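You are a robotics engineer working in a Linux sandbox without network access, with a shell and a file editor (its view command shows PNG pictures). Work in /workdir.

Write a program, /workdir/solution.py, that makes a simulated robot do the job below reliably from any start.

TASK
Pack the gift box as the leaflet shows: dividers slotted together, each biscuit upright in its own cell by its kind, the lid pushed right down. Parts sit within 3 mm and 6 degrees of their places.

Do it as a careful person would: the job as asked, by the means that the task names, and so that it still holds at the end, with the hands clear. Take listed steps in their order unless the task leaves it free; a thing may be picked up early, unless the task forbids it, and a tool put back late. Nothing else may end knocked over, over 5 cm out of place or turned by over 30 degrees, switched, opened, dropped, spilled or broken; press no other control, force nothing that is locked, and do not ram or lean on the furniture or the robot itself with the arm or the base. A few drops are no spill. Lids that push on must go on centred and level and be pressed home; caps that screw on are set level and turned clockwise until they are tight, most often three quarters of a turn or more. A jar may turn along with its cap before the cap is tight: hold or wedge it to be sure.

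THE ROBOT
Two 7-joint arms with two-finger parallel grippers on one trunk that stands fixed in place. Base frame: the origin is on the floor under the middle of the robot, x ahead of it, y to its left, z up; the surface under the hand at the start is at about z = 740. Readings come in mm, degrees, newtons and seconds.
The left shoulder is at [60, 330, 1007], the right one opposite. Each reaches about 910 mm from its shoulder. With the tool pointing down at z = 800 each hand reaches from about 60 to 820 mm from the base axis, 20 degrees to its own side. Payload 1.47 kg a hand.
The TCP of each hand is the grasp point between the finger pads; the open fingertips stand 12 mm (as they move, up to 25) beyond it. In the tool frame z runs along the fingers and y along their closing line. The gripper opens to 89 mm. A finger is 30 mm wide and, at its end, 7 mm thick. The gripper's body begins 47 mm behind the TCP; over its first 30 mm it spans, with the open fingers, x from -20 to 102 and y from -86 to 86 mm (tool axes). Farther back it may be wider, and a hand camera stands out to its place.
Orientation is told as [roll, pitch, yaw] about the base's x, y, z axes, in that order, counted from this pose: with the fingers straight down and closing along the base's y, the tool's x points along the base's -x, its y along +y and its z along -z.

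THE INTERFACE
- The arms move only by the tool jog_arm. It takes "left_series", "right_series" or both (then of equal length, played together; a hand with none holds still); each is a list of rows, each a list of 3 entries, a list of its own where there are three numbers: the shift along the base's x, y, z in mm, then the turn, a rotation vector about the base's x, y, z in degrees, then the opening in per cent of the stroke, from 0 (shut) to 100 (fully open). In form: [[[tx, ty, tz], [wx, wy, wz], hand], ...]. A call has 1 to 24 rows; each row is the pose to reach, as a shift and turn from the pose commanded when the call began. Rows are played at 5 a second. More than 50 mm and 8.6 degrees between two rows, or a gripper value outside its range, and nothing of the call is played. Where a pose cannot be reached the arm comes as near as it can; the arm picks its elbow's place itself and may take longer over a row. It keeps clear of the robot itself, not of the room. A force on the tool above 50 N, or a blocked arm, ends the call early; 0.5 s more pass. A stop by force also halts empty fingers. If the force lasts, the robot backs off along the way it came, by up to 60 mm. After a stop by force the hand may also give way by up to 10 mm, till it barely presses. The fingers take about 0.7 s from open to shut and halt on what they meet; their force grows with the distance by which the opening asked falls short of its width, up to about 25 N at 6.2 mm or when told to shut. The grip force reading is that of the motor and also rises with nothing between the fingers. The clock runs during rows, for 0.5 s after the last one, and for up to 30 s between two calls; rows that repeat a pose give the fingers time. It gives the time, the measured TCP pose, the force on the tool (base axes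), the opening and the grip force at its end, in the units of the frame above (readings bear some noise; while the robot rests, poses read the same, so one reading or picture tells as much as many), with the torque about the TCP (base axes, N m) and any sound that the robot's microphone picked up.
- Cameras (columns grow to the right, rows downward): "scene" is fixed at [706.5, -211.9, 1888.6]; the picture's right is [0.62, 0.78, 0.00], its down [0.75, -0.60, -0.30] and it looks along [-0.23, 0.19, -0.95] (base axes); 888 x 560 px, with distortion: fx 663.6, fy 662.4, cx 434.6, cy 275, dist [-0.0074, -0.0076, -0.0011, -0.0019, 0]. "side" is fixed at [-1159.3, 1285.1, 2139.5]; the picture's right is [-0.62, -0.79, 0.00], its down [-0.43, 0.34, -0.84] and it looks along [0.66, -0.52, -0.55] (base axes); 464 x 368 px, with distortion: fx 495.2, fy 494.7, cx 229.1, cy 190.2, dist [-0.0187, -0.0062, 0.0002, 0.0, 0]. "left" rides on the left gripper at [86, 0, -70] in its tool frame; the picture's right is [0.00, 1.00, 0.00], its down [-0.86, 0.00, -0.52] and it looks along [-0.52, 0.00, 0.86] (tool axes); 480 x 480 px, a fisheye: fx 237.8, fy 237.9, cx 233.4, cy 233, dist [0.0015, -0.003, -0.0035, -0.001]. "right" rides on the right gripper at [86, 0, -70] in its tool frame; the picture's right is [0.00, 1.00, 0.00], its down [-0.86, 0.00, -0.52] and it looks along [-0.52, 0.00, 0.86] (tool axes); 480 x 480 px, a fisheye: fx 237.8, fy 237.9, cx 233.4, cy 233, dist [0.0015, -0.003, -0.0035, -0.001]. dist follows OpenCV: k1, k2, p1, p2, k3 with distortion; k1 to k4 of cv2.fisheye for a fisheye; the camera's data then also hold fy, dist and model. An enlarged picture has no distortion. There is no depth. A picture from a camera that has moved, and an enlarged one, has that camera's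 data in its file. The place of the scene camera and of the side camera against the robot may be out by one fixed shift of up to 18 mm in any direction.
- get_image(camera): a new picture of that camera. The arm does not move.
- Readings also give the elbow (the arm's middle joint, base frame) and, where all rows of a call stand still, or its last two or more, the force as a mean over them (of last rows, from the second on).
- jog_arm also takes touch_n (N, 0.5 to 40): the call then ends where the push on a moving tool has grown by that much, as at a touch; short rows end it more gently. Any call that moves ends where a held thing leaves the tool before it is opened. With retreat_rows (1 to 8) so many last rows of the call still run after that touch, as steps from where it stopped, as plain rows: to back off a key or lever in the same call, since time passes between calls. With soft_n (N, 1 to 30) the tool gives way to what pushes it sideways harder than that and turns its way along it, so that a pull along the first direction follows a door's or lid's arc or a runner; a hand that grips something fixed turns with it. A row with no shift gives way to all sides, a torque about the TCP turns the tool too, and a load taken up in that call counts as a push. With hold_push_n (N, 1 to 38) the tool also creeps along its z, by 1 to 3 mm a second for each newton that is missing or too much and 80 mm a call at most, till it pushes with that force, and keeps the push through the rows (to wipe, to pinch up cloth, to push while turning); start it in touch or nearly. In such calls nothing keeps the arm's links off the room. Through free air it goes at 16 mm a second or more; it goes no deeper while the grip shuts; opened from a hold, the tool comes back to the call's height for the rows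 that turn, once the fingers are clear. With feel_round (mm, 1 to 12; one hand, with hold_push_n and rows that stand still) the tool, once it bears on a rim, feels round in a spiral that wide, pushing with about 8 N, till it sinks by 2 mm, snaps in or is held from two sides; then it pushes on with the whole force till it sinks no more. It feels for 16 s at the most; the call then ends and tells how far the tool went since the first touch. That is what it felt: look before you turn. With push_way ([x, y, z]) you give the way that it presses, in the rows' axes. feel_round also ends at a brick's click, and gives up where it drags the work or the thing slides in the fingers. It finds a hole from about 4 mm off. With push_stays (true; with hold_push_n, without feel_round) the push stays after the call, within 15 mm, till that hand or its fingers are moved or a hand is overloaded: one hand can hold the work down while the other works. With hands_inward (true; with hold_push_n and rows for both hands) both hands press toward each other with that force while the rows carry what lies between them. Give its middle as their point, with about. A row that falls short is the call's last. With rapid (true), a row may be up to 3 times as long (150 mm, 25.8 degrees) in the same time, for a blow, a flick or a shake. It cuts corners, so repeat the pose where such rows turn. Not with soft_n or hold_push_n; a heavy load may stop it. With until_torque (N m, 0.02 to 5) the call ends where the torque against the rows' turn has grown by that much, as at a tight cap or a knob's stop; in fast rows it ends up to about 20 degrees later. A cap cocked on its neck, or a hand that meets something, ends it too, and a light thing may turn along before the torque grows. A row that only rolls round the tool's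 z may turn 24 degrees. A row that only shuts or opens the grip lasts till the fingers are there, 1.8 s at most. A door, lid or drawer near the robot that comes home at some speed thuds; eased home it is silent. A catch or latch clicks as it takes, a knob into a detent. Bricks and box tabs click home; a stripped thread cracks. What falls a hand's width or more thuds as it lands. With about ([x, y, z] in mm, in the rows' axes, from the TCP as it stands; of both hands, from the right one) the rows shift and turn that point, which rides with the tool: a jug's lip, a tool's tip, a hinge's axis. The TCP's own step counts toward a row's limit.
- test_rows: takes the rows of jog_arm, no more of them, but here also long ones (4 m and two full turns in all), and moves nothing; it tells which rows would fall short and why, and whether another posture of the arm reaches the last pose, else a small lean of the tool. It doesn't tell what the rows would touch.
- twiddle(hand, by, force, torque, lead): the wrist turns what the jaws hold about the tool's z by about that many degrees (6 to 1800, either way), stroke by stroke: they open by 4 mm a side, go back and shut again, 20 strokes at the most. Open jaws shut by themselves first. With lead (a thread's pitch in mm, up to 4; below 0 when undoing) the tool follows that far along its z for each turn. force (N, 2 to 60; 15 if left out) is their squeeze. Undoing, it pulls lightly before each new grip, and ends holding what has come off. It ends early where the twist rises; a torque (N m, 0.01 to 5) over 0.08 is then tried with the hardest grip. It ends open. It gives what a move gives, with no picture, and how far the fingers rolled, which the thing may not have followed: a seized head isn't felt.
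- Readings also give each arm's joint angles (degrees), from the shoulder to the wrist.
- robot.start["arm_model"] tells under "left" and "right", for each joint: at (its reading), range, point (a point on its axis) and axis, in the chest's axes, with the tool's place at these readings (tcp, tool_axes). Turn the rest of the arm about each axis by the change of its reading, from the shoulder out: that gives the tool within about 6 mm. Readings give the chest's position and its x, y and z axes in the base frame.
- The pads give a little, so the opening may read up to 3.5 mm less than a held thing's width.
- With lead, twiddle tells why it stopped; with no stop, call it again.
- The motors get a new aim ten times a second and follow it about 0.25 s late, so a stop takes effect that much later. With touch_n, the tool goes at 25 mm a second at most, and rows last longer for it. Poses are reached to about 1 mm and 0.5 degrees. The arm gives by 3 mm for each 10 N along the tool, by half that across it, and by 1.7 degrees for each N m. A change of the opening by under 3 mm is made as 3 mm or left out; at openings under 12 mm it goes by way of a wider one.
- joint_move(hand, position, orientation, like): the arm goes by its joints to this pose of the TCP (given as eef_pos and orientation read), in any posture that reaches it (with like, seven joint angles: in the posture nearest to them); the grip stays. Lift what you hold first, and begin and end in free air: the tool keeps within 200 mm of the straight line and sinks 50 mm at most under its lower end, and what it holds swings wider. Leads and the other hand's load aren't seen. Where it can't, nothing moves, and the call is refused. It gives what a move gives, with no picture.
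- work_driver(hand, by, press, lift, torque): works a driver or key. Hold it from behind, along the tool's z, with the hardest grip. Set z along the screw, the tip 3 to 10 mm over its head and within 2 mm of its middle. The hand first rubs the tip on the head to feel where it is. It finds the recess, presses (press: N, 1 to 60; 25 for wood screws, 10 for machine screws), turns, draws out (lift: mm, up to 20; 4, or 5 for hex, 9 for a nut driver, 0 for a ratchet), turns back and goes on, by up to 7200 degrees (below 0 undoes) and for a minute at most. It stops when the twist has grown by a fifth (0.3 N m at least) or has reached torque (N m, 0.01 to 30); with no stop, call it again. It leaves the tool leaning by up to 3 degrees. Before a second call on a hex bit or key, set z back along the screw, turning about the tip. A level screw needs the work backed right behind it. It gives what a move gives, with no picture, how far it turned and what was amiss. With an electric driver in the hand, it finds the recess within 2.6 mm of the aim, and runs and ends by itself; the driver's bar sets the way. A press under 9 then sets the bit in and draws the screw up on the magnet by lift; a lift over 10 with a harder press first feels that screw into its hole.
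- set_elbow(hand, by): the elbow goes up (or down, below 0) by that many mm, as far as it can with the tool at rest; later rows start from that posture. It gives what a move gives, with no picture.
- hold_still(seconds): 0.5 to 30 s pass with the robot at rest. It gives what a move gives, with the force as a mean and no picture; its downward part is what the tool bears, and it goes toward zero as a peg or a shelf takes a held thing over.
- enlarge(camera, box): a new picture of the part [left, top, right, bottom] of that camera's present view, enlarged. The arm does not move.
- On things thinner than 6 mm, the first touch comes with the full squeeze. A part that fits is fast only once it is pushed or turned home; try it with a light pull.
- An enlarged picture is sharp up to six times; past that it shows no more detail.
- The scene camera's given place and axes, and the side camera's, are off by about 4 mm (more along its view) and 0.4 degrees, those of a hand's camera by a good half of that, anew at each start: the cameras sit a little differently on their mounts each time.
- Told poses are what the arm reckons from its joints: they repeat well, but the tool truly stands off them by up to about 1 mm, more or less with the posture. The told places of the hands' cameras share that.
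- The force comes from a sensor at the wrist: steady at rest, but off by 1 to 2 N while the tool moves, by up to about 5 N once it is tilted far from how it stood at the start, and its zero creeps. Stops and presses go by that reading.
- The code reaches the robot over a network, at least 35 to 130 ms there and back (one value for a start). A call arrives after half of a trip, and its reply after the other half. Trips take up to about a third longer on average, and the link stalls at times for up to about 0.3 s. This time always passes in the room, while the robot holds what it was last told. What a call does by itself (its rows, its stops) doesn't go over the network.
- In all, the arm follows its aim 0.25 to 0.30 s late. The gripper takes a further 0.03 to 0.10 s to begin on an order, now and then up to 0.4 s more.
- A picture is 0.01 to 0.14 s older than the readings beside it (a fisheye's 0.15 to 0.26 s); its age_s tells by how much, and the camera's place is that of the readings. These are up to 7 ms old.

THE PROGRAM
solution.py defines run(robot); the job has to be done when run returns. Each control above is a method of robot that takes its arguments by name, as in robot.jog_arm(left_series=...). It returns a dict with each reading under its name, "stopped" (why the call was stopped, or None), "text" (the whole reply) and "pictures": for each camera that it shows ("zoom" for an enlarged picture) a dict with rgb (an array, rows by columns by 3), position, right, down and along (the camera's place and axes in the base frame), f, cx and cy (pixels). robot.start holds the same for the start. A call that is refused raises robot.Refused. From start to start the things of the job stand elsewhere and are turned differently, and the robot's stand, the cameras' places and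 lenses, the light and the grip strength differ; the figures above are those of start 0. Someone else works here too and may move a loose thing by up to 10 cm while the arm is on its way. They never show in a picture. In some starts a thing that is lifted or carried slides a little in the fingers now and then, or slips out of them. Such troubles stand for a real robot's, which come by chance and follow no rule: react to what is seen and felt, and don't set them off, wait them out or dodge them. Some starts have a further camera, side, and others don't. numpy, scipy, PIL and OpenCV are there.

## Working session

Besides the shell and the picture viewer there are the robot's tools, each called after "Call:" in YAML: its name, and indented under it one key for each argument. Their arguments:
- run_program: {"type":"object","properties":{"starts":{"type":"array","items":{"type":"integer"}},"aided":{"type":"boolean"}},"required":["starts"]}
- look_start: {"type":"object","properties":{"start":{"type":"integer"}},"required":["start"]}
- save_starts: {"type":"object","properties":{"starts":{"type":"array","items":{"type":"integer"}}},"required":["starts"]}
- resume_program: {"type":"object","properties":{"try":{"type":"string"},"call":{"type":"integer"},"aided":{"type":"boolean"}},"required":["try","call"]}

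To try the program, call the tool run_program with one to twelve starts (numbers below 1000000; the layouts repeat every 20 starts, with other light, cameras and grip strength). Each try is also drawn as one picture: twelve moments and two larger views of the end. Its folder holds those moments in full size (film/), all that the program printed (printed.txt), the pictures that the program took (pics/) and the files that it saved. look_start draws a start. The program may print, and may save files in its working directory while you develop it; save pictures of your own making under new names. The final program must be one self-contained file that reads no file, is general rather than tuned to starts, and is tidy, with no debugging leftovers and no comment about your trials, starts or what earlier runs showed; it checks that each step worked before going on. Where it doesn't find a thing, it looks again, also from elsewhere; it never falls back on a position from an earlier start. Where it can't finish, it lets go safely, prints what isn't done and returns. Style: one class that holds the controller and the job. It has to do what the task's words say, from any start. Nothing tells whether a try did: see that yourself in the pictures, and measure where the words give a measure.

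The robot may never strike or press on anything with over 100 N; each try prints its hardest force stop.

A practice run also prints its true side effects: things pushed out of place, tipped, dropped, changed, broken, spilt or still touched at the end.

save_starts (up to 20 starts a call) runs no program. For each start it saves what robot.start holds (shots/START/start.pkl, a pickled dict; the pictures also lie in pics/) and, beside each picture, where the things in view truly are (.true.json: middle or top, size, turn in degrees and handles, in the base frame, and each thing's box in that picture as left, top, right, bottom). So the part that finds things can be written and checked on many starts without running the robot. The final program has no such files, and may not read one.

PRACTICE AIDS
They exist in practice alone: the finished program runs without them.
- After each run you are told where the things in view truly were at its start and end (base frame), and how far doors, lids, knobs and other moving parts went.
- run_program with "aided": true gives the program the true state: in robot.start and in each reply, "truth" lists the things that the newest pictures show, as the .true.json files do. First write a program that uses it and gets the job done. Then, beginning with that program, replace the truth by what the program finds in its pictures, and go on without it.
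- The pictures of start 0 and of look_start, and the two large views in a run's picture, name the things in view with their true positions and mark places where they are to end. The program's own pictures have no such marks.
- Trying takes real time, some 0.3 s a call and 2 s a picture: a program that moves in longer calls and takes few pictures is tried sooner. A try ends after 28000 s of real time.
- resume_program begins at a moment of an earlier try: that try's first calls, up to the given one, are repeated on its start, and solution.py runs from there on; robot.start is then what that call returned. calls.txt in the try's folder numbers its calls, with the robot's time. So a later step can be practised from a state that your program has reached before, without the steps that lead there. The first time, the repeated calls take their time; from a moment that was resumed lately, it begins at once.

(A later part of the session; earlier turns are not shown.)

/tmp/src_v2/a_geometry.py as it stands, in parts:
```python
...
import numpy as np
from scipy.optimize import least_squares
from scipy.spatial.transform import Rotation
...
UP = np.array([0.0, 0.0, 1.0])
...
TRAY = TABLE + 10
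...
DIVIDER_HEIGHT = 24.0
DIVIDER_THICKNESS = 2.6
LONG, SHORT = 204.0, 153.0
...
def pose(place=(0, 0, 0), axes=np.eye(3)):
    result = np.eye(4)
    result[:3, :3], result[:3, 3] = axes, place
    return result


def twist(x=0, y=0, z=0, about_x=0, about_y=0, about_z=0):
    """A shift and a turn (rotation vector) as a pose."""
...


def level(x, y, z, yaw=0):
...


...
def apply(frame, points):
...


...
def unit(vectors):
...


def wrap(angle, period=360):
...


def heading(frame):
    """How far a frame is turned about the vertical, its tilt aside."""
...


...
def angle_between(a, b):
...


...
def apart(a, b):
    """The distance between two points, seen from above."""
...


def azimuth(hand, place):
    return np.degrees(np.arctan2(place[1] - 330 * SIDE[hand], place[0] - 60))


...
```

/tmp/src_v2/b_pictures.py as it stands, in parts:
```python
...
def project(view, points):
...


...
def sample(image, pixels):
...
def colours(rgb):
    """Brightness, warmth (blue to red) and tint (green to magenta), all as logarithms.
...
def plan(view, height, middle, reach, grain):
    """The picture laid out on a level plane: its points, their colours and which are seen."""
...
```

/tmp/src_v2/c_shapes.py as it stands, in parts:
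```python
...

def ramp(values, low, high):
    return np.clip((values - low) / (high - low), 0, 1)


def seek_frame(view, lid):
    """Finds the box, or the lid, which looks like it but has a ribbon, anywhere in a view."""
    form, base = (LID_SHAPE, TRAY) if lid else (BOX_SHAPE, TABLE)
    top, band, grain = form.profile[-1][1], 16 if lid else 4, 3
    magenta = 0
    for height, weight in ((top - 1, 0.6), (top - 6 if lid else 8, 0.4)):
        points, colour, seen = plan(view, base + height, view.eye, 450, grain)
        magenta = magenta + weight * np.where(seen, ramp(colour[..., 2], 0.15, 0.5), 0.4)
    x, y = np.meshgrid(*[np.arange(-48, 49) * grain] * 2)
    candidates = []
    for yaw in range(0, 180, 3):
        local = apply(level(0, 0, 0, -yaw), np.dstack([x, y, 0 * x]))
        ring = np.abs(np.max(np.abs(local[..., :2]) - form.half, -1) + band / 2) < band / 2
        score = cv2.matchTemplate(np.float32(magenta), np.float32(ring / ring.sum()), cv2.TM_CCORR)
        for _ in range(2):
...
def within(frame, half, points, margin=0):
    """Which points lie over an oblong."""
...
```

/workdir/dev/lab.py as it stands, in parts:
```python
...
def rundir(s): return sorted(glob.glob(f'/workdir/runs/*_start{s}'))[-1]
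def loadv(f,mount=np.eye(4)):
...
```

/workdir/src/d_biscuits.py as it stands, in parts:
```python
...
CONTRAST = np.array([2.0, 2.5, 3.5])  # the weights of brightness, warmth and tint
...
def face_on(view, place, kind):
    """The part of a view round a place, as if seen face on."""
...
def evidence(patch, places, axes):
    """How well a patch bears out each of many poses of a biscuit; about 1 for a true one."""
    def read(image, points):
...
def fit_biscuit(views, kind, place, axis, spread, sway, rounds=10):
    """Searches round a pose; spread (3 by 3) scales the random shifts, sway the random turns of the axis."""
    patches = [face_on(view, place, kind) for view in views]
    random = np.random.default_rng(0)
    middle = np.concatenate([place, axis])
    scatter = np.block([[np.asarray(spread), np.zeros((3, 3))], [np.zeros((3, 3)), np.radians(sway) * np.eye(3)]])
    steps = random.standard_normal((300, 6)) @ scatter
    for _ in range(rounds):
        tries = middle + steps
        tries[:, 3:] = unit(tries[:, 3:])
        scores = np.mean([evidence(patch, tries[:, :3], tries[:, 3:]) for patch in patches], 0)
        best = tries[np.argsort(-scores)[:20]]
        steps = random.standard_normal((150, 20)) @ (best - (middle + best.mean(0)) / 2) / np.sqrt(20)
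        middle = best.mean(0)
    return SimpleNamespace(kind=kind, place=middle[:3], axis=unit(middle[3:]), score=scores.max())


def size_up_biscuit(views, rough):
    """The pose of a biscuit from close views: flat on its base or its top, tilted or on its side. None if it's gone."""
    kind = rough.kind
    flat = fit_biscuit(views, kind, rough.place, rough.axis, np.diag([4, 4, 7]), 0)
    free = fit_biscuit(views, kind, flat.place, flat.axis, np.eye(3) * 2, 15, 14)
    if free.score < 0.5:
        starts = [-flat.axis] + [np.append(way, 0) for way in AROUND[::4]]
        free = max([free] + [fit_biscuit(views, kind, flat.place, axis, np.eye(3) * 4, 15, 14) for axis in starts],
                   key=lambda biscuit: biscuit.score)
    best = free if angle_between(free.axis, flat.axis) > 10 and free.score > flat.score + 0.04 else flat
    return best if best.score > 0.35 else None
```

```bash
cd /workdir; cp -r src /tmp/src_v3; python3 - <<'E'
import re
p='src/a_geometry.py'; s=open(p).read()
s=s.replace('''def azimuth(hand, place):''','''def ramp(values, low, high):
    return np.clip((values - low) / (high - low), 0, 1)


def search(score, middle, scatter, rounds):
    """Seeks the best score by rounds of random tries, each drawn round the best of the round before."""
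    random = np.random.default_rng(0)
    steps = random.standard_normal((300, len(scatter))) @ scatter
    for _ in range(rounds):
        tries = middle + steps
        scores = score(tries)
        best = tries[np.argsort(-scores)[:20]]
        steps = random.standard_normal((150, 20)) @ (best - (middle + best.mean(0)) / 2) / np.sqrt(20)
        middle = best.mean(0)
    return middle, scores.max()


def azimuth(hand, place):''')
open(p,'w').write(s)
p='src/c_shapes.py'; s=open(p).read()
s=s.replace('''def ramp(values, low, high):
    return np.clip((values - low) / (high - low), 0, 1)


''','')
open(p,'w').write(s)
p='src/d_biscuits.py'; s=open(p).read()
a=s.index('    patches = [face_on(view, place, kind)'); b=s.index('def size_up_biscuit')
s=s[:a]+'''    def score(tries):
        return np.mean([evidence(patch, tries[:, :3], unit(tries[:, 3:])) for patch in patches], 0)

    patches = [face_on(view, place, kind) for view in views]
    best, worth = search(score, np.concatenate([place, axis]), block_diag(spread, np.radians(sway) * np.eye(3)), rounds)
    return SimpleNamespace(kind=kind, place=best[:3], axis=unit(best[3:]), score=worth)


'''+s[b:]
open(p,'w').write(s)
p='src/a_geometry.py'; s=open(p).read()
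s=s.replace('from scipy.optimize','from scipy.linalg import block_diag\nfrom scipy.optimize')
open(p,'w').write(s)
E
cat > src/e_dividers.py <<'E'


# ---------------------------------------------------------------- loose dividers

def yellowness(colour):
    return ramp(colour[..., 2], -0.04, -0.2) * ramp(colour[..., 1], -0.3, 0)


def seek_dividers(view, length):
    """Yellow strips as long as a divider, the likeliest first: the frame at the middle of each."""
    grain = 2
    points, colour, seen = plan(view, TRAY + DIVIDER_HEIGHT / 2, view.eye, 360, grain)
    yellow = np.float32(yellowness(colour) * seen)
    x, y = np.meshgrid(*[np.arange(-65, 66) * grain] * 2)
    yaws, scores = np.arange(0, 180, 1.5), []
    for yaw in yaws:
        along, across, _ = np.abs(apply(level(0, 0, 0, -yaw), np.dstack([x, y, 0 * x]))).transpose(2, 0, 1)
        line, band = ((along < 0.48 * length) & (across < half) for half in (1.5, 12))
        beyond = (np.abs(along - 0.53 * length - 6) < 6) & (across < 5)
        scores.append(cv2.filter2D(yellow, -1, line / line.sum() + 0.2 * band / band.sum() - 1.2 * beyond / beyond.sum()))
    score, yaw = np.max(scores, 0), yaws[np.argmax(scores, 0)]
    strips = []
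    while score.max() > 0.45:
        best = np.unravel_index(score.argmax(), score.shape)
        strips.append(level(*points[best], yaw[best]))
        strips[-1] = SimpleNamespace(frame=strips[-1], score=score.max())
        score[within(strips[-1].frame, (length / 2, 17), points) & (np.abs(wrap(yaw - yaw[best], 180)) < 25)] = 0
    return strips


def fit_divider(views, length, frame, spread):
    """Searches for a divider round a frame at its middle; spread tells how far it may be off in each freedom."""
    maps = [np.dstack([yellowness(colour), colour[..., 2].clip(-0.5, 0), view.free]).astype(np.float32)
            for view in views for colour in [colours(view.rgb)]]
    stations = np.linspace(-0.47, 0.47, 14)[:, None] * length

    def score(tries):
        axes = (Rotation.from_matrix(frame[:3, :3]) * Rotation.from_euler('xyz', tries[:, 3:], degrees=True)).as_matrix()
        middle, along, normal, up = (part[:, None] for part in (apply(frame, tries[:, :3]), *axes.transpose(2, 0, 1)))
        line, ends = middle + stations * along, middle + np.array([[-8], [0], [8]]) * up
        total = 0
        for view, image in zip(views, maps):
            def edge(points, outward):
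                inner, outer = (sample(image, project(view, points + outward * k)) for k in (-1, 1))
                return np.mean(np.tanh((outer[..., 1] - inner[..., 1]) / 0.2) * inner[..., 2] * outer[..., 2], 1)

            out = unit(np.cross(along, view.eye - middle))
            corner = sum(np.sign(np.sum(out * way, -1, keepdims=True)) * way * size / 2
                         for way, size in ((normal, DIVIDER_THICKNESS), (up, DIVIDER_HEIGHT)))
            body = sample(image, project(view, np.hstack([line + up * 7, line - up * 7])))
            total = total + 0.3 * np.mean(body[..., 0] * body[..., 2], 1)
            for side in (1, -1):
                total = total + 0.25 * edge(line + side * corner, side * 1.3 * out)
                total = total + 0.1 * edge(ends + side * along * length / 2, side * 2 * along)
        return total / len(views)

    best, worth = search(score, np.zeros(6), np.diag(spread), 16)
    moved = pose(best[:3], Rotation.from_euler('xyz', best[3:], degrees=True).as_matrix())
    return SimpleNamespace(frame=frame @ moved, score=worth)


def size_up_divider(views, length, rough):
    """The frame at a divider's middle from close views, however it lies; its z points to its top edge."""
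    fits = [fit_divider(views, length, rough @ twist(about_x=roll), (6, 8, 8, 20, 4, 3)) for roll in (0, 60, 120)]
    best = fit_divider(views, length, max(fits, key=lambda fit: fit.score).frame, (3, 1.5, 1.5, 8, 1, 1))
    return best


def slot_side(views, length, frame):
    spots = (-51, 0, 51) if length == LONG else (-25.5, 25.5)
    out = []
    for side in (1, -1):
        points = apply(frame, [[(x + beside, 0, side * z) for x in spots for z in (5, 7, 9, 11)] for beside in (0, -6, 6)])
        steps = []
        for view in views:
            slot, before, after = colours(sample(view.rgb, project(view, points))) * CONTRAST
            steps.append(np.minimum(*(np.linalg.norm(slot - other, axis=-1) for other in (before, after))).mean())
        out.append(np.round(steps, 2))
    return out
E
cat > dev/u2.py <<'E'
exec(open('/workdir/dev/lab.py').read())
def L(d,n): return loadv(f'{rundir(d) if "_" not in d else "/workdir/runs/"+d}/v{n}')
cases=[('67',14,(15,16,17),LONG),('67',27,(28,29,30),SHORT),('67',35,(36,37,38),SHORT),('67',43,(44,45,46),SHORT),('71',22,(23,24,25),SHORT),('71',30,(31,32,33),SHORT)]
ims=[]
for d,o,ns,ln in cases:
    v=L(d,o); t0=time.time(); S=seek_dividers(v,ln); t1=time.time()
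    vs=[L(d,n) for n in ns]
    print(d,o,'seek %.1fs'%(t1-t0),[(s.frame[:2,3].round(),round(heading(s.frame)),round(float(s.score),2)) for s in S])
    for s in S:
        if apart(s.frame[:3,3],vs[0].eye)>110: continue
        t0=time.time(); f=size_up_divider(vs,ln,s.frame); F=f.frame
        t=min([t for t in vs[0].truth if 'divider' in t['name']],key=lambda t:np.linalg.norm(t['centre']-F[:3,3]))
        print('    %.1fs'%(time.time()-t0),F[:3,3],'yaw %.1f tilt %.1f score %.2f'%(wrap(np.degrees(np.arctan2(F[1,0],F[0,0])),180),angle_between(F[:3,2],UP),f.score),'| truth',t['name'][:5],t['centre'],wrap(t['yaw'],180),t['tilt'],slot_side(vs,ln,F))
E
python3 dev/u2.py
```

```text
67 14 seek 4.0s [(array([ 364., -145.]), 68, 1.18), (array([ 308., -265.]), 88, 1.13), (array([ 558., -269.]), 0, 0.93), (array([ 368., -215.]), 93, 0.89), (array([ 400., -253.]), 88, 0.87), (array([ 430., -285.]), 88, 0.82), (array([ 328., -187.]), 48, 0.75), (array([ 382., -147.]), 78, 0.68), (array([ 348., -139.]), 50, 0.68), (array([ 324., -239.]), 58, 0.62), (array([ 366., -247.]), 134, 0.6), (array([ 338., -243.]), 116, 0.59), (array([770., -53.]), 2, 0.57), (array([ 388., -243.]), 118, 0.55), (array([ 298., -247.]), 48, 0.55), (array([ 418., -227.]), 147, 0.53), (array([ 388., -229.]), 152, 0.53), (array([ 562., -251.]), 14, 0.52), (array([418., -61.]), 48, 0.51), (array([ 484., -249.]), 156, 0.51), (array([ 376., -193.]), 178, 0.5), (array([ 350., -217.]), 104, 0.5), (array([402., -41.]), 78, 0.5), (array([ 486., -287.]), 22, 0.49), (array([ 330., -255.]), 84, 0.49), (array([ 298., -149.]), 102, 0.48), (array([ 366., -319.]), 84, 0.48), (array([364., -99.]), 86, 0.48), (array([ 384., -167.]), 104, 0.48), (array([ 404., -103.]), 44, 0.48), (array([ 426., -287.]), 18, 0.48), (array([ 580.,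 -287.]), 164, 0.47), (array([ 392., -211.]), 8, 0.47), (array([ 376., -187.]), 36, 0.46), (array([ 300., -367.]), 81, 0.45)]
    0.8s [ 361.39 -146.02  753.74] yaw 65.6 tilt 82.1 score 0.76 | truth long  [362.0, -144.0, 754.0] 65.0 87 [array([0.99, 1.58, 0.97]), array([0.02, 0.03, 0.06])]
    0.8s [ 368.5  -207.25  760.35] yaw -89.1 tilt 4.1 score 0.54 | truth short [369.0, -261.0, 762.0] 89.0 0 [array([0.2 , 0.06, 0.19]), array([0.11, 0.29, 0.12])]
    0.7s [ 339.57 -192.25  757.53] yaw 64.9 tilt 85.7 score 0.57 | truth long  [362.0, -144.0, 754.0] 65.0 87 [array([1.05, 1.42, 0.87]), array([0.14, 0.05, 0.19])]
    0.7s [ 361.33 -146.13  753.68] yaw 65.5 tilt 82.3 score 0.76 | truth long  [362.0, -144.0, 754.0] 65.0 87 [array([0.9 , 1.53, 0.85]), array([0.02, 0.03, 0.06])]
    0.7s [ 361.37 -146.05  753.73] yaw 65.6 tilt 81.7 score 0.76 | truth long  [362.0, -144.0, 754.0] 65.0 87 [array([0.97, 1.57, 0.95]), array([0.02, 0.03, 0.06])]
    0.7s [ 392.75 -229.27  764.45] yaw -26.7 tilt 49.8 score 0.31 | truth short [400.0, -262.0, 762.0] 89.0 0 [array([0.63, 0.26, 0.79]), array([0.93, 0.45, 0.19])]
    0.7s [ 381.83 -101.94  748.33] yaw 64.9 tilt 91.0 score 0.53 | truth long  [362.0, -144.0, 754.0] 65.0 87 [array([0.06, 0.07, 0.1 ]), array([0.15, 0.26, 0.16])]
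    0.7s [ 379.58 -192.33  756.38] yaw 1.7 tilt 30.1 score 0.25 | truth long  [362.0, -144.0, 754.0] 65.0 87 [array([0.91, 0.77, 0.94]), array([0.54, 1.04, 0.92])]
    0.7s [ 369.05 -208.13  758.24] yaw -89.6 tilt 5.7 score 0.52 | truth short [369.0, -261.0, 762.0] 89.0 0 [array([0.34, 0.07, 0.2 ]), array([0.09, 0.1 , 0.12])]
    0.7s [406.43 -49.41 741.87] yaw 64.9 tilt 88.0 score 0.38 | truth long  [362.0, -144.0, 754.0] 65.0 87 [array([0.63, 0.35, 0.81]), array([0.06, 0.06, 0.22])]
    0.7s [ 307.32 -158.87  763.92] yaw -89.1 tilt 13.5 score 0.29 | truth long  [362.0, -144.0, 754.0] 65.0 87 [array([0.41, 0.45, 0.19]), array([0.29, 0.5 , 0.3 ])]
    0.7s [ 361.37 -146.08  753.74] yaw 65.6 tilt 81.7 score 0.76 | truth long  [362.0, -144.0, 754.0] 65.0 87 [array([0.95, 1.56, 0.93]), array([0.02, 0.03, 0.06])]
    0.7s [ 399.83 -165.5   761.3 ] yaw 89.9 tilt 173.3 score 0.35 | truth long  [362.0, -144.0, 754.0] 65.0 87 [array([0.1 , 0.08, 0.11]), array([0.09, 0.32, 0.08])]
    0.7s [388.61 -87.7  746.32] yaw 64.7 tilt 88.9 score 0.50 | truth long  [362.0, -144.0, 754.0] 65.0 87 [array([0.22, 0.69, 0.35]), array([0.06, 0.07, 0.06])]
    0.7s [ 402.6  -208.34  744.42] yaw 3.7 tilt 78.3 score 0.26 | truth short [400.0, -262.0, 762.0] 89.0 0 [array([0.89, 0.4 , 0.69]), array([0.63, 0.74, 0.58])]
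    0.7s [ 360.97 -148.03  753.29] yaw 64.2 tilt 107.3 score 0.63 | truth long  [362.0, -144.0, 754.0] 65.0 87 [array([0.82, 0.54, 0.2 ]), array([0.02, 0.04, 0.07])]
67 27 seek 4.5s [(array([491., -93.]), 105, 1.2), (array([ 377., -121.]), 75, 1.07), (array([ 347., -165.]), 48, 1.06), (array([ 337., -205.]), 54, 1.05), (array([ 309., -231.]), 94, 1.04), (array([ 373., -257.]), 90, 0.99), (array([ 401., -259.]), 92, 0.98), (array([ 563., -271.]), 178, 0.86), (array([ 305., -341.]), 80, 0.86), (array([ 373., -227.]), 117, 0.83), (array([389., -99.]), 48, 0.8), (array([ 351., -223.]), 135, 0.79), (array([865., 117.]), 2, 0.78), (array([ 355., -235.]), 106, 0.78), (array([ 335., -239.]), 123, 0.77), (array([ 367., -335.]), 81, 0.73), (array([ 353., -199.]), 146, 0.72), (array([ 365., -173.]), 102, 0.71), (array([ 397., -345.]), 82, 0.68), (array([ 383., -335.]), 110, 0.66), (array([ 365., -231.]), 160, 0.66), (array([ 373., -191.]), 178, 0.65), (array([387., 193.]), 178, 0.64), (array([429., -81.]), 27, 0.64), (array([ 333., -155.]), 34, 0.64), (array([ 389., -173.]), 105, 0.63), (array([ 297., -297.]), 105, 0.61), (array([ 341., -249.]), 148, 0.6), (array([ 451., -101.]), 153, 0.6), (array([443., -67.]), 2, 0.6), (array([ 641., -275.]), 176, 0.58), (array([475., -99.]), 123, 0.58), (array([ 479., -113.]), 80, 0.57), (array([399., -47.]), 84, 0.57), (array([435., -85.]), 2, 0.56), (array([ 519., -165.]), 124, 0.56), (array([ 551., -253.]), 158, 0.56), (array([ 435., -103.]), 6, 0.55), (array([491., -37.]), 80, 0.55), (array([505., -81.]), 80, 0.55), (array([445., -45.]), 27, 0.55), (array([455., -83.]), 153, 0.54), (array([ 491., -159.]), 80, 0.54), (array([ 351., -309.]), 34, 0.54), (array([ 333., -269.]), 120, 0.53), (array([507., -87.]), 129, 0.53), (array([461., -21.]),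 126, 0.53), (array([ 391., -241.]), 64, 0.53), (array([ 301., -159.]), 120, 0.52), (array([ 511., -167.]), 92, 0.52), (array([ 295., -205.]), 22, 0.52), (array([ 335., -299.]), 56, 0.52), (array([ 341., -303.]), 178, 0.51), (array([ 349., -333.]), 40, 0.51), (array([ 329., -257.]), 92, 0.51), (array([ 347., -289.]), 146, 0.51), (array([ 335., -337.]), 123, 0.5), (array([ 521., -137.]), 130, 0.5), (array([661., 173.]), 160, 0.5), (array([ 343., -285.]), 178, 0.5), (array([ 341., -263.]), 178, 0.5), (array([ 389., -203.]), 142, 0.49), (array([ 293., -269.]), 45, 0.49), (array([789., 135.]), 158, 0.49), (array([ 393., -303.]), 117, 0.49), (array([ 441., -121.]), 170, 0.49), (array([ 331., -267.]), 51, 0.49), (array([569., 189.]), 2, 0.48), (array([ 287., -177.]), 130, 0.48), (array([ 291., -341.]), 111, 0.48), (array([369., -85.]), 92, 0.47), (array([ 357., -109.]), 39, 0.47), (array([ 395., -125.]), 84, 0.47), (array([473., -17.]), 88, 0.47), (array([755., -69.]), 170, 0.46), (array([679., -55.]), 170, 0.46)]
    0.7s [492.22 -87.58 780.4 ] yaw -76.4 tilt 93.4 score 0.78 | truth short [492.0, -89.0, 782.0] -76.0 91 [array([0.03, 0.03, 0.06]), array([1.42, 1.4 , 1.44])]
    0.7s [ 372.97 -120.57  748.58] yaw 64.2 tilt 99.4 score 0.64 | truth long  [362.0, -144.0, 754.0] 65.0 87 [array([1.43, 1.11, 1.49]), array([0.03, 0.03, 0.02])]
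    0.7s [429.48 -78.41 770.2 ] yaw 30.3 tilt 51.9 score 0.30 | truth short [492.0, -89.0, 782.0] -76.0 91 [array([0.21, 0.57, 0.11]), array([0.12, 0.43, 0.32])]
    0.7s [ 446.81 -109.75  747.95] yaw -25.1 tilt 96.9 score 0.25 | truth short [492.0, -89.0, 782.0] -76.0 91 [array([0.72, 0.32, 0.13]), array([0.13, 0.23, 0.13])]
    0.7s [441.51 -75.73 749.14] yaw 17.8 tilt 31.5 score 0.23 | truth short [492.0, -89.0, 782.0] -76.0 91 [array([0.19, 0.69, 0.17]), array([0.36, 0.22, 0.29])]
    0.7s [492.3  -87.75 780.45] yaw -76.6 tilt 94.6 score 0.77 | truth short [492.0, -89.0, 782.0] -76.0 91 [array([0.03, 0.03, 0.06]), array([1.54, 1.5 , 1.61])]
    0.7s [492.25 -87.58 780.43] yaw -76.4 tilt 93.6 score 0.78 | truth short [492.0, -89.0, 782.0] -76.0 91 [array([0.03, 0.03, 0.06]), array([1.42, 1.4 , 1.45])]
    0.7s [ 369.91 -121.02  744.17] yaw 60.1 tilt 88.8 score 0.53 | truth long  [362.0, -144.0, 754.0] 65.0 87 [array([0.29, 0.33, 0.38]), array([0.03, 0.04, 0.08])]
    0.7s [430.22 -91.26 762.22] yaw 13.5 tilt 89.5 score 0.26 | truth short [492.0, -89.0, 782.0] -76.0 91 [array([0.38, 0.24, 0.31]), array([0.39, 0.79, 0.24])]
    0.7s [ 504.77 -138.03  771.78] yaw -75.1 tilt 101.2 score 0.39 | truth short [492.0, -89.0, 782.0] -76.0 91 [array([0.05, 0.24, 0.04]), array([1.23, 1.38, 1.08])]
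    0.7s [ 435.7  -109.72  763.83] yaw 5.2 tilt 58.2 score 0.26 | truth short [492.0, -89.0, 782.0] -76.0 91 [array([0.13, 0.13, 0.15]), array([0.19, 0.31, 0.08])]
    0.7s [481.2  -42.23 784.61] yaw -76.5 tilt 91.6 score 0.45 | truth short [492.0, -89.0, 782.0] -76.0 91 [array([0.03, 0.04, 0.04]), array([0.13, 0.1 , 0.17])]
    0.7s [491.78 -85.79 780.06] yaw -76.2 tilt 78.7 score 0.69 | truth short [492.0, -89.0, 782.0] -76.0 91 [array([0.03, 0.02, 0.09]), array([0.4 , 0.62, 0.32])]
    0.7s [428.23 -65.18 769.19] yaw 39.0 tilt 72.8 score 0.33 | truth short [492.0, -89.0, 782.0] -76.0 91 [array([0.34, 0.63, 0.22]), array([0.12, 0.23, 0.19])]
    0.7s [ 446.42 -109.9   760.02] yaw -26.2 tilt 98.6 score 0.25 | truth short [492.0, -89.0, 782.0] -76.0 91 [array([0.44, 0.59, 0.2 ]), array([0.14, 0.14, 0.15])]
    0.7s [ 504.36 -137.97  772.09] yaw -76.0 tilt 92.1 score 0.41 | truth short [492.0, -89.0, 782.0] -76.0 91 [array([0.03, 0.26, 0.04]), array([1.08, 1.21, 1.05])]
    0.7s [492.25 -87.57 780.43] yaw -76.4 tilt 93.6 score 0.78 | truth short [492.0, -89.0, 782.0] -76.0 91 [array([0.03, 0.03, 0.06]), array([1.42, 1.4 , 1.45])]
    0.7s [476.31 -21.77 786.67] yaw -76.5 tilt 91.2 score 0.38 | truth short [492.0, -89.0, 782.0] -76.0 91 [array([0.12, 0.03, 0.11]), array([0.05, 0.02, 0.11])]
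    0.7s [ 508.9  -154.55  774.09] yaw -75.6 tilt 93.9 score 0.32 | truth short [492.0, -89.0, 782.0] -76.0 91 [array([0.03, 0.05, 0.03]), array([0.04, 0.06, 0.11])]
    0.7s [ 504.31 -138.09  771.83] yaw -76.2 tilt 92.1 score 0.41 | truth short [492.0, -89.0, 782.0] -76.0 91 [array([0.03, 0.26, 0.04]), array([1.12, 1.23, 1.09])]
    0.7s [ 439.3  -115.16  757.68] yaw -4.1 tilt 39.1 score 0.25 | truth short [492.0, -89.0, 782.0] -76.0 91 [array([0.16, 0.19, 0.15]), array([0.07, 0.24, 0.1 ])]
    0.7s [ 372.41 -121.27  749.05] yaw 63.7 tilt 97.0 score 0.63 | truth long  [362.0, -144.0, 754.0] 65.0 87 [array([1.35, 1.13, 1.47]), array([0.03, 0.03, 0.02])]
    0.7s [482.88 -37.94 778.3 ] yaw -82.9 tilt 41.9 score 0.36 | truth short [492.0, -89.0, 782.0] -76.0 91 [array([0.17, 0.15, 0.26]), array([0.8 , 0.35, 0.78])]
67 35 seek 4.4s [(array([492., -85.]), 104, 1.2), (array([ 424., -215.]), 98, 1.15), (array([ 370., -263.]), 88, 1.1), (array([ 348., -167.]), 48, 1.09), (array([ 542., -269.]), 174, 1.08), (array([ 350., -171.]), 75, 1.05), (array([ 308., -235.]), 96, 1.04), (array([ 322., -223.]), 48, 0.84), (array([386., -99.]), 51, 0.83), (array([ 362., -185.]), 102, 0.81), (array([ 406., -139.]), 112, 0.8), (array([ 306., -313.]), 98, 0.78), (array([ 370., -187.]), 21, 0.75), (array([ 338., -227.]), 120, 0.75), (array([390., -89.]), 78, 0.74), (array([ 372., -205.]), 2, 0.71), (array([ 620., -267.]), 171, 0.7), (array([ 370., -223.]), 165, 0.67), (array([ 326., -245.]), 58, 0.66), (array([ 388., -219.]), 136, 0.65), (array([434., -71.]), 27, 0.65), (array([ 400., -175.]), 120, 0.64), (array([ 334., -157.]), 34, 0.63), (array([ 372., -167.]), 21, 0.62), (array([ 348., -209.]), 132, 0.61), (array([ 336., -259.]), 120, 0.6), (array([ 558., -253.]), 18, 0.6), (array([ 372., -243.]),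 160, 0.6), (array([ 518., -159.]), 122, 0.58), (array([444., -73.]), 178, 0.58), (array([452., -91.]), 153, 0.57), (array([ 606., -261.]), 20, 0.56), (array([ 544., -251.]), 159, 0.56), (array([ 328., -247.]), 86, 0.56), (array([440., -91.]), 178, 0.55), (array([ 500., -163.]), 82, 0.55), (array([ 530., -285.]), 160, 0.55), (array([ 432., -281.]), 20, 0.55), (array([ 394., -235.]), 63, 0.55), (array([510., -87.]), 81, 0.55), (array([442., -45.]), 32, 0.55), (array([476., -93.]), 128, 0.55), (array([ 558., -237.]), 87, 0.54), (array([ 480., -109.]), 78, 0.54), (array([ 394., -201.]), 134, 0.54), (array([ 556., -315.]), 92, 0.54), (array([494., -27.]), 78, 0.54), (array([ 442., -213.]), 120, 0.53), (array([ 296., -225.]), 32, 0.53), (array([ 460., -243.]), 153, 0.53), (array([464., -13.]), 124, 0.53), (array([ 452., -111.]), 153, 0.53), (array([ 438., -109.]), 3, 0.53), (array([ 514., -103.]), 129, 0.53), (array([ 458., -131.]), 46, 0.52), (array([ 464., -167.]), 46, 0.51), (array([ 296., -185.]), 176, 0.5), (array([482.,  -1.]), 84, 0.49), (array([ 292., -183.]), 123, 0.49), (array([464., -45.]), 130, 0.48), (array([716., -53.]), 8, 0.48), (array([ 294., -349.]), 72, 0.48), (array([ 292., -207.]), 21, 0.48), (array([ 442., -291.]), 112, 0.47), (array([ 534., -291.]), 27, 0.47), (array([ 336., -273.]), 57, 0.46), (array([ 422., -137.]), 81, 0.46), (array([ 426., -293.]), 82, 0.46), (array([ 396., -269.]), 63, 0.46), (array([ 336., -305.]), 57, 0.46), (array([ 468., -149.]), 2, 0.45)]
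    0.7s [ 421.91 -214.66  759.31] yaw -82.4 tilt 41.2 score 0.88 | truth short [422.0, -215.0, 759.0] -82.0 49 [array([0.03, 0.1 , 0.04]), array([2.4 , 1.62, 1.94])]
    0.7s [ 369.75 -260.49  762.64] yaw 89.4 tilt 1.1 score 0.81 | truth short [369.0, -261.0, 762.0] 89.0 0 [array([0.06, 0.09, 0.09]), array([0.67, 1.26, 1.14])]
    0.7s [ 345.21 -180.72  758.2 ] yaw 64.9 tilt 97.3 score 0.62 | truth long  [363.0, -144.0, 754.0] 65.0 87 [array([0.05, 0.08, 0.03]), array([0.04, 0.06, 0.03])]
    0.7s [ 340.53 -190.59  759.  ] yaw 64.5 tilt 95.4 score 0.63 | truth long  [363.0, -144.0, 754.0] 65.0 87 [array([0.04, 0.05, 0.02]), array([0.04, 0.07, 0.04])]
    0.7s [ 329.1  -213.19  757.61] yaw 64.4 tilt 89.0 score 0.56 | truth long  [307.0, -261.0, 762.0] 89.0 0 [array([1.58, 1.02, 1.73]), array([0.09, 0.05, 0.26])]
    0.7s [ 373.83 -121.22  750.07] yaw 64.3 tilt 94.6 score 0.40 | truth long  [363.0, -144.0, 754.0] 65.0 87 [array([1.05, 1.66, 0.75]), array([0.02, 0.35, 0.01])]
    0.7s [ 370.01 -205.99  763.68] yaw 89.7 tilt 3.4 score 0.56 | truth short [422.0, -215.0, 759.0] -82.0 49 [array([0.36, 0.19, 0.06]), array([0.12, 0.18, 0.24])]
    0.7s [ 414.99 -162.92  758.23] yaw -83.3 tilt 39.8 score 0.50 | truth short [422.0, -215.0, 759.0] -82.0 49 [array([0.13, 0.26, 0.09]), array([1.57, 1.33, 0.95])]
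    0.7s [ 355.4  -201.78  758.84] yaw 22.6 tilt 123.1 score 0.36 | truth long  [363.0, -144.0, 754.0] 65.0 87 [array([0.39, 0.58, 0.16]), array([0.25, 0.3 , 0.09])]
    0.7s [ 338.75 -236.34  761.58] yaw -63.5 tilt 5.2 score 0.31 | truth short [369.0, -261.0, 762.0] 89.0 0 [array([0.05, 0.1 , 0.1 ]), array([0.06, 0.3 , 0.07])]
    0.7s [ 352.18 -188.46  752.76] yaw 2.8 tilt 9.1 score 0.34 | truth long  [363.0, -144.0, 754.0] 65.0 87 [array([0.71, 0.37, 0.63]), array([0.09, 0.33, 0.73])]
    0.7s [ 365.11 -216.35  758.58] yaw -19.0 tilt 110.7 score 0.32 | truth short [369.0, -261.0, 762.0] 89.0 0 [array([0.09, 0.78, 0.03]), array([0.09, 0.41, 0.07])]
    0.7s [ 328.41 -216.44  759.36] yaw 64.3 tilt 84.9 score 0.55 | truth long  [307.0, -261.0, 762.0] 89.0 0 [array([0.25, 0.38, 0.11]), array([0.2 , 0.25, 0.52])]
    0.7s [ 386.62 -228.58  762.41] yaw -45.1 tilt 69.3 score 0.35 | truth short [369.0, -261.0, 762.0] 89.0 0 [array([0.39, 0.19, 1.02]), array([0.45, 0.09, 0.12])]
< truncated lines 57-88 >
...03, 0.24])]
    0.7s [ 377.88 -219.79  754.34] yaw 1.5 tilt 89.0 score 0.37 | truth short [422.0, -215.0, 759.0] -82.0 49 [array([0.11, 0.07, 0.07]), array([0.12, 0.1 , 0.17])]
    0.7s [ 369.32 -195.41  753.81] yaw 29.9 tilt 54.5 score 0.36 | truth long  [363.0, -144.0, 754.0] 65.0 87 [array([0.14, 0.09, 0.18]), array([0.07, 0.04, 1.49])]
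    0.7s [ 354.6  -210.6   747.91] yaw -85.0 tilt 74.0 score 0.42 | truth short [359.0, -261.0, 763.0] 89.0 80 [array([1.17, 0.03, 0.33]), array([1.07, 1.2 , 0.75])]
    0.7s [ 372.39 -248.3   766.37] yaw -25.4 tilt 119.7 score 0.39 | truth short [359.0, -261.0, 763.0] 89.0 80 [array([0.1 , 0.06, 0.11]), array([0.34, 0.17, 0.17])]
    0.7s [ 327.32 -220.44  759.07] yaw 65.3 tilt 82.8 score 0.44 | truth long  [308.0, -261.0, 762.0] 89.0 1 [array([0.17, 0.23, 0.2 ]), array([0.28, 0.16, 0.39])]
    0.7s [ 384.45 -237.89  759.97] yaw -43.8 tilt 31.4 score 0.39 | truth short [359.0, -261.0, 763.0] 89.0 80 [array([0.15, 0.03, 0.46]), array([0.07, 0.03, 0.09])]
    0.7s [ 378.72 -221.63  755.86] yaw -7.0 tilt 75.6 score 0.37 | truth short [422.0, -215.0, 759.0] -82.0 49 [array([0.1 , 0.05, 0.08]), array([0.1 , 0.09, 0.06])]
    0.7s [ 377.85 -219.76  754.39] yaw 1.5 tilt 91.8 score 0.37 | truth short [422.0, -215.0, 759.0] -82.0 49 [array([0.12, 0.1 , 0.17]), array([0.11, 0.07, 0.07])]
    0.7s [ 336.85 -193.59  754.31] yaw 60.3 tilt 112.1 score 0.40 | truth long  [363.0, -144.0, 754.0] 65.0 87 [array([0.03, 0.1 , 0.05]), array([0.24, 0.05, 0.26])]
    0.7s [ 424.96 -212.86  766.82] yaw -82.5 tilt 141.7 score 0.53 | truth short [422.0, -215.0, 759.0] -82.0 49 [array([0.02, 0.08, 0.03]), array([0.02, 0.11, 0.05])]
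    0.7s [ 385.11 -224.69  755.12] yaw 58.5 tilt 178.4 score 0.24 | truth short [422.0, -215.0, 759.0] -82.0 49 [array([0.14, 0.78, 0.38]), array([0.57, 0.45, 0.43])]
    0.7s [ 338.37 -234.23  759.38] yaw -66.3 tilt 17.1 score 0.31 | truth short [359.0, -261.0, 763.0] 89.0 80 [array([0.04, 0.04, 0.05]), array([0.42, 0.02, 0.08])]
    0.7s [ 384.47 -237.78  759.94] yaw -43.9 tilt 31.1 score 0.39 | truth short [359.0, -261.0, 763.0] 89.0 80 [array([0.15, 0.03, 0.46]), array([0.07, 0.02, 0.09])]
    0.7s [ 387.5  -249.45  764.07] yaw 57.6 tilt 3.5 score 0.27 | truth short [359.0, -261.0, 763.0] 89.0 80 [array([0.18, 0.07, 0.15]), array([0.1 , 0.17, 0.16])]
    0.7s [ 372.45 -248.32  766.36] yaw -25.4 tilt 119.5 score 0.39 | truth short [359.0, -261.0, 763.0] 89.0 80 [array([0.1 , 0.06, 0.11]), array([0.35, 0.17, 0.16])]
    0.7s [ 337.42 -275.55  763.62] yaw 62.6 tilt 12.7 score 0.28 | truth short [359.0, -261.0, 763.0] 89.0 80 [array([0.45, 0.44, 0.08]), array([0.04, 0.06, 0.65])]
    0.7s [ 372.09 -192.89  753.49] yaw 26.5 tilt 70.6 score 0.36 | truth long  [363.0, -144.0, 754.0] 65.0 87 [array([0.04, 0.04, 0.07]), array([0.26, 0.04, 0.13])]
    0.7s [ 308.13 -234.71  761.25] yaw 89.2 tilt 178.1 score 0.69 | truth long  [308.0, -261.0, 762.0] 89.0 1 [array([0.2, 0.6, 0.6]), array([1.78, 1.45, 1.43])]
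    0.7s [ 308.7  -210.31  740.02] yaw -34.2 tilt 41.0 score 0.27 | truth long  [308.0, -261.0, 762.0] 89.0 1 [array([0.17, 0.24, 0.21]), array([0.16, 0.7 , 0.16])]
    0.7s [ 392.17 -275.59  760.12] yaw 57.4 tilt 134.0 score 0.30 | truth short [359.0, -261.0, 763.0] 89.0 80 [array([0.12, 0.09, 0.23]), array([0.15, 0.23, 0.2 ])]
    0.7s [ 423.32 -217.09  757.13] yaw -81.2 tilt 48.6 score 0.68 | truth short [422.0, -215.0, 759.0] -82.0 49 [array([0.03, 0.07, 0.05]), array([1.11, 0.87, 0.72])]
    0.7s [ 297.   -220.69  755.67] yaw 0.3 tilt 90.8 score 0.28 | truth long  [308.0, -261.0, 762.0] 89.0 1 [array([0.07, 0.05, 0.11]), array([0.11, 0.07, 0.09])]
    0.7s [ 365.48 -272.13  760.03] yaw -4.4 tilt 79.2 score 0.29 | truth short [359.0, -261.0, 763.0] 89.0 80 [array([0.25, 0.15, 0.15]), array([0.3 , 0.36, 0.21])]
    0.7s [ 355.87 -312.43  755.34] yaw 89.2 tilt 129.6 score 0.36 | truth short [359.0, -261.0, 763.0] 89.0 80 [array([0.11, 0.2 , 0.07]), array([0.16, 0.2 , 0.15])]
    0.7s [ 480.3  -253.96  733.01] yaw -24.0 tilt 125.4 score 0.23 | truth short [422.0, -215.0, 759.0] -82.0 49 [array([0.39, 0.32, 0.11]), array([0.19, 0.2 , 0.34])]
    0.7s [ 371.81 -306.01  765.91] yaw 24.9 tilt 65.1 score 0.31 | truth short [359.0, -261.0, 763.0] 89.0 80 [array([0.74, 0.85, 0.22]), array([0.08, 0.05, 0.06])]
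    0.7s [ 301.6  -213.59  730.84] yaw -0.9 tilt 91.0 score 0.30 | truth long  [308.0, -261.0, 762.0] 89.0 1 [array([0.09, 0.22, 0.43]), array([0.12, 0.68, 0.13])]
    0.7s [ 358.04 -312.35  759.89] yaw 89.2 tilt 99.2 score 0.39 | truth short [359.0, -261.0, 763.0] 89.0 80 [array([0.9 , 1.2 , 0.71]), array([0.11, 0.15, 0.14])]
    0.7s [ 310.73 -224.95  735.95] yaw 33.1 tilt 22.8 score 0.35 | truth long  [308.0, -261.0, 762.0] 89.0 1 [array([0.14, 0.14, 0.18]), array([0.38, 0.63, 0.15])]
    0.7s [ 369.31 -195.42  753.86] yaw 30.0 tilt 125.4 score 0.36 | truth long  [363.0, -144.0, 754.0] 65.0 87 [array([0.07, 0.04, 1.48]), array([0.14, 0.09, 0.18])]
    0.7s [ 323.39 -171.92  743.88] yaw -51.5 tilt 20.2 score 0.24 | truth long  [363.0, -144.0, 754.0] 65.0 87 [array([0.4 , 0.94, 0.37]), array([0.41, 0.07, 0.22])]
    0.7s [ 432.59 -283.39  757.18] yaw -81.4 tilt 50.6 score 0.42 | truth short [422.0, -215.0, 759.0] -82.0 49 [array([0.04, 0.09, 0.07]), array([0.09, 0.09, 0.09])]
    0.7s [ 429.96 -266.13  758.27] yaw -82.6 tilt 47.7 score 0.48 | truth short [422.0, -215.0, 759.0] -82.0 49 [array([0.72, 0.72, 0.61]), array([2.07, 2.13, 1.65])]
    0.7s [ 345.13 -159.06  752.81] yaw -71.7 tilt 17.1 score 0.25 | truth long  [363.0, -144.0, 754.0] 65.0 87 [array([0.08, 0.09, 0.15]), array([0.03, 0.49, 0.43])]
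    0.7s [ 299.45 -188.7   740.66] yaw -5.0 tilt 108.0 score 0.27 | truth long  [308.0, -261.0, 762.0] 89.0 1 [array([0.68, 0.37, 0.32]), array([0.14, 0.18, 1.38])]
    0.7s [ 336.13 -271.23  743.7 ] yaw -66.7 tilt 118.0 score 0.31 | truth short [359.0, -261.0, 763.0] 89.0 80 [array([0.11, 0.98, 0.25]), array([0.18, 0.2 , 0.22])]
    0.7s [ 375.92 -297.59  777.97] yaw 35.0 tilt 110.4 score 0.29 | truth short [359.0, -261.0, 763.0] 89.0 80 [array([0.08, 0.03, 0.19]), array([0.08, 0.32, 0.12])]
    0.7s [ 420.46 -270.27  750.99] yaw 1.7 tilt 90.9 score 0.23 | truth short [422.0, -215.0, 759.0] -82.0 49 [array([0.06, 0.28, 0.02]), array([0.33, 0.22, 0.03])]
71 22 seek 4.3s [(array([516.,  -7.]), 168, 1.16), (array([ 528., -347.]), 88, 1.12), (array([ 346., -301.]), 80, 1.01), (array([ 376., -277.]), 81, 0.96), (array([510.,  35.]), 88, 0.88), (array([ 362., -323.]), 110, 0.82), (array([560.,  37.]), 84, 0.81), (array([ 360., -257.]), 110, 0.74), (array([852.,  71.]), 153, 0.71), (array([ 350., -223.]), 78, 0.66), (array([ 568., -295.]), 178, 0.63), (array([508., -23.]), 146, 0.61), (array([506.,  11.]), 14, 0.61), (array([860.,  87.]), 138, 0.61), (array([ 488., -289.]), 178, 0.59), (array([ 406., -287.]), 178, 0.57), (array([558., -33.]), 142, 0.57), (array([ 378., -223.]), 56, 0.56), (array([554., -53.]), 92, 0.56), (array([ 402., -305.]), 20, 0.56), (array([370., 187.]), 6, 0.55), (array([502., -43.]), 92, 0.55), (array([ 398., -257.]), 146, 0.54), (array([772., 127.]), 170, 0.54), (array([496., -23.]), 10, 0.54), (array([ 350., -347.]), 120, 0.54), (array([646., 157.]), 159, 0.54), (array([810.,  91.]), 72, 0.52), (array([440.,  13.]), 177, 0.52), (array([898.,  51.]), 3, 0.52), (array([578., 131.]), 74, 0.52), (array([478.,  19.]), 141, 0.52), (array([446.,  23.]), 142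, 0.51), (array([ 532., -267.]), 78, 0.51), (array([570.,  -1.]), 15, 0.51), (array([ 522., -269.]), 104, 0.49), (array([ 336., -251.]), 104, 0.49), (array([536., -41.]), 116, 0.49), (array([816.,  89.]), 42, 0.49), (array([760., 111.]), 158, 0.48), (array([ 512., -343.]), 116, 0.47), (array([ 550., -273.]), 64, 0.47), (array([592., -37.]), 147, 0.47), (array([780.,  81.]), 33, 0.47), (array([ 560., -347.]), 50, 0.46), (array([432.,  -9.]), 15, 0.46), (array([ 366., -223.]), 106, 0.46), (array([558., 177.]), 171, 0.45), (array([ 558., -345.]), 130, 0.45), (array([ 398., -325.]), 33, 0.45), (array([ 510., -347.]), 63, 0.45), (array([524.,  41.]), 51, 0.45)]
    0.7s [522.69  -8.87 774.48] yaw -14.7 tilt 93.7 score 0.69 | truth short [523.0, -9.0, 774.0] -15.0 91 [array([0.06, 0.06, 0.06]), array([1.56, 1.82, 2.17])]
    0.7s [507.86  23.99 756.52] yaw 86.0 tilt 1.2 score 0.59 | truth long  [508.0, 15.0, 756.0] 86.0 0 [array([0.07, 0.08, 0.14]), array([0.06, 0.06, 0.11])]
    0.7s [560.97  37.46 755.55] yaw 85.7 tilt 2.8 score 0.59 | truth long  [560.0, 11.0, 756.0] 85.0 2 [array([1.24, 0.91, 2.52]), array([0.32, 0.33, 0.2 ])]
    0.7s [522.32  -8.69 775.73] yaw -14.7 tilt 93.8 score 0.69 | truth short [523.0, -9.0, 774.0] -15.0 91 [array([0.05, 0.06, 0.07]), array([1.47, 1.49, 2.18])]
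    0.7s [519.69  -8.12 775.09] yaw -14.0 tilt 77.8 score 0.66 | truth short [523.0, -9.0, 774.0] -15.0 91 [array([0.12, 0.2 , 0.97]), array([0.05, 0.07, 0.06])]
    0.7s [536.17 -12.96 767.44] yaw -15.0 tilt 97.2 score 0.52 | truth short [523.0, -9.0, 774.0] -15.0 91 [array([0.1 , 0.1 , 0.04]), array([0.09, 0.07, 0.09])]
    0.7s [556.89 -15.59 754.03] yaw 85.8 tilt 1.8 score 0.62 | truth long  [560.0, 11.0, 756.0] 85.0 2 [array([0.75, 0.91, 1.86]), array([0.34, 0.3 , 0.2 ])]
    0.7s [504.88 -11.73 756.41] yaw 85.4 tilt 2.5 score 0.65 | truth short [523.0, -9.0, 774.0] -15.0 91 [array([0.71, 1.02, 0.76]), array([0.27, 0.2 , 0.5 ])]
    0.7s [509.26  -6.36 766.67] yaw -12.1 tilt 80.1 score 0.55 | truth short [523.0, -9.0, 774.0] -15.0 91 [array([0.09, 0.16, 0.07]), array([0.06, 0.08, 0.08])]
    0.7s [479.15   0.33 763.95] yaw -10.5 tilt 86.6 score 0.47 | truth long  [508.0, 15.0, 756.0] 86.0 0 [array([0.08, 0.08, 0.06]), array([0.1 , 0.04, 0.38])]
    0.7s [480.66   1.98 778.73] yaw -12.0 tilt 95.1 score 0.47 | truth long  [508.0, 15.0, 756.0] 86.0 0 [array([0.09, 0.07, 0.12]), array([0.09, 0.27, 0.14])]
    0.7s [467.51  -1.07 738.04] yaw -13.0 tilt 127.1 score 0.36 | truth long  [508.0, 15.0, 756.0] 86.0 0 [array([0.06, 0.07, 0.12]), array([0.25, 0.06, 0.15])]
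    0.7s [572.65 -16.7  768.04] yaw 0.5 tilt 147.7 score 0.27 | truth long  [560.0, 11.0, 756.0] 85.0 2 [array([1.19, 0.36, 0.36]), array([0.27, 0.14, 0.16])]
    0.7s [532.05 -13.57 751.97] yaw -66.4 tilt 127.2 score 0.27 | truth short [523.0, -9.0, 774.0] -15.0 91 [array([0.25, 0.16, 0.23]), array([0.36, 0.45, 0.32])]
    0.7s [522.12  -8.93 770.65] yaw -14.3 tilt 87.5 score 0.65 | truth short [523.0, -9.0, 774.0] -15.0 91 [array([0.06, 0.07, 0.05]), array([1.28, 0.99, 0.31])]
    0.7s [437.51   1.14 723.57] yaw 0.1 tilt 109.4 score 0.33 | truth long  [508.0, 15.0, 756.0] 86.0 0 [array([0.37, 0.29, 0.24]), array([0.17, 0.09, 0.1 ])]
    0.7s [527.74  43.89 765.61] yaw 45.7 tilt 14.3 score 0.27 | truth long  [508.0, 15.0, 756.0] 86.0 0 [array([0.82, 0.26, 0.47]), array([0.52, 0.17, 0.76])]
71 30 seek 4.0s [(array([ 365., -277.]), 87, 1.2), (array([ 347., -277.]), 88, 1.13), (array([ 505., -285.]), 178, 0.92), (array([ 371., -329.]), 112, 0.72), (array([ 347., -325.]), 62, 0.71), (array([ 377., -223.]), 62, 0.7), (array([ 351., -231.]), 114, 0.69), (array([ 411., -259.]), 153, 0.65), (array([ 409., -305.]), 27, 0.62), (array([ 381., -255.]), 57, 0.59), (array([ 379., -303.]), 118, 0.57), (array([ 531., -267.]), 18, 0.56), (array([ 533., -303.]), 156, 0.56), (array([ 413., -283.]), 9, 0.55), (array([ 359., -199.]), 108, 0.55), (array([ 363., -355.]), 106, 0.54), (array([ 353., -355.]), 68, 0.54), (array([ 369., -199.]), 69, 0.54), (array([ 535., -323.]), 87, 0.53), (array([ 537., -245.]), 92, 0.53), (array([ 337., -289.]), 51, 0.52), (array([ 389., -273.]), 124, 0.49), (array([ 389., -285.]), 48, 0.49), (array([ 555., -247.]), 68, 0.47), (array([ 335., -239.]), 126, 0.47), (array([ 553., -327.]), 110, 0.46)]
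    0.7s [ 348.44 -275.54  758.91] yaw 87.2 tilt 7.9 score 0.76 | truth short [349.0, -275.0, 762.0] 87.0 0 [array([0.11, 0.07, 0.13]), array([0.52, 0.61, 1.35])]
    0.7s [ 349.04 -275.75  764.29] yaw 87.1 tilt 1.2 score 0.75 | truth short [349.0, -275.0, 762.0] 87.0 0 [array([0.07, 0.08, 0.1 ]), array([0.24, 1.19, 0.75])]
    0.7s [ 365.66 -312.45  757.85] yaw -74.8 tilt 11.8 score 0.35 | truth short [368.0, -276.0, 761.0] 87.0 90 [array([0.14, 0.22, 0.07]), array([0.06, 0.46, 0.11])]
    0.7s [ 348.58 -323.71  757.33] yaw 67.7 tilt 13.0 score 0.33 | truth short [349.0, -275.0, 762.0] 87.0 0 [array([0.14, 0.32, 0.46]), array([0.51, 0.12, 0.77])]
    0.7s [ 374.24 -228.47  752.85] yaw 66.8 tilt 161.2 score 0.32 | truth short [368.0, -276.0, 761.0] 87.0 90 [array([0.38, 0.28, 0.1 ]), array([0.12, 0.37, 0.09])]
    0.7s [ 367.65 -276.48  759.68] yaw 86.9 tilt 80.0 score 0.71 | truth short [368.0, -276.0, 761.0] 87.0 90 [array([2.32, 2.52, 1.57]), array([0.04, 0.06, 0.08])]
    0.7s [ 415.24 -259.39  767.72] yaw -23.5 tilt 6.1 score 0.27 | truth short [368.0, -276.0, 761.0] 87.0 90 [array([1.64, 0.55, 0.74]), array([0.4 , 0.33, 0.19])]
    0.7s [ 409.11 -311.2   766.58] yaw 28.9 tilt 5.2 score 0.29 | truth short [368.0, -276.0, 761.0] 87.0 90 [array([0.29, 0.6 , 0.53]), array([0.26, 0.41, 0.39])]
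    0.7s [ 362.24 -275.68  766.91] yaw 76.5 tilt 7.4 score 0.47 | truth short [368.0, -276.0, 761.0] 87.0 90 [array([0.75, 0.14, 0.76]), array([0.17, 0.48, 0.09])]
    0.7s [ 358.13 -294.65  753.48] yaw -86.7 tilt 49.9 score 0.48 | truth short [368.0, -276.0, 761.0] 87.0 90 [array([0.06, 0.06, 0.06]), array([0.49, 0.33, 0.08])]
    0.7s [ 419.05 -281.77  756.34] yaw -2.7 tilt 135.2 score 0.29 | truth short [368.0, -276.0, 761.0] 87.0 90 [array([0.28, 0.1 , 0.44]), array([1.36, 0.15, 0.21])]
    0.7s [ 356.44 -224.52  758.74] yaw -76.8 tilt 38.3 score 0.31 | truth short [349.0, -275.0, 762.0] 87.0 0 [array([0.61, 0.6 , 0.33]), array([0.6 , 0.43, 0.13])]
    0.7s [ 362.7  -326.56  757.64] yaw -78.7 tilt 92.2 score 0.31 | truth short [368.0, -276.0, 761.0] 87.0 90 [array([0.2 , 0.29, 0.08]), array([0.42, 0.27, 0.32])]
    0.7s [ 348.61 -323.67  757.25] yaw 67.7 tilt 12.8 score 0.33 | truth short [349.0, -275.0, 762.0] 87.0 0 [array([0.14, 0.31, 0.47]), array([0.52, 0.12, 0.77])]
    0.7s [ 372.88 -227.07  755.17] yaw 67.5 tilt 6.7 score 0.32 | truth short [368.0, -276.0, 761.0] 87.0 90 [array([0.17, 0.32, 0.23]), array([0.1 , 0.48, 0.08])]
    0.7s [ 365.74 -290.4   751.7 ] yaw 86.1 tilt 79.1 score 0.52 | truth short [368.0, -276.0, 761.0] 87.0 90 [array([0.05, 0.12, 0.07]), array([0.05, 0.03, 0.15])]
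    0.7s [ 358.27 -294.6   753.21] yaw -86.7 tilt 51.6 score 0.48 | truth short [368.0, -276.0, 761.0] 87.0 90 [array([0.06, 0.07, 0.06]), array([0.49, 0.32, 0.08])]
    0.7s [ 357.   -276.58  765.75] yaw 79.3 tilt 16.2 score 0.48 | truth short [349.0, -275.0, 762.0] 87.0 0 [array([0.52, 0.3 , 0.38]), array([0.29, 0.6 , 0.29])]
    0.7s [ 342.56 -236.74  736.48] yaw -60.7 tilt 23.7 score 0.30 | truth short [349.0, -275.0, 762.0] 87.0 0 [array([0.83, 0.52, 1.19]), array([0.25, 0.48, 0.34])]
```

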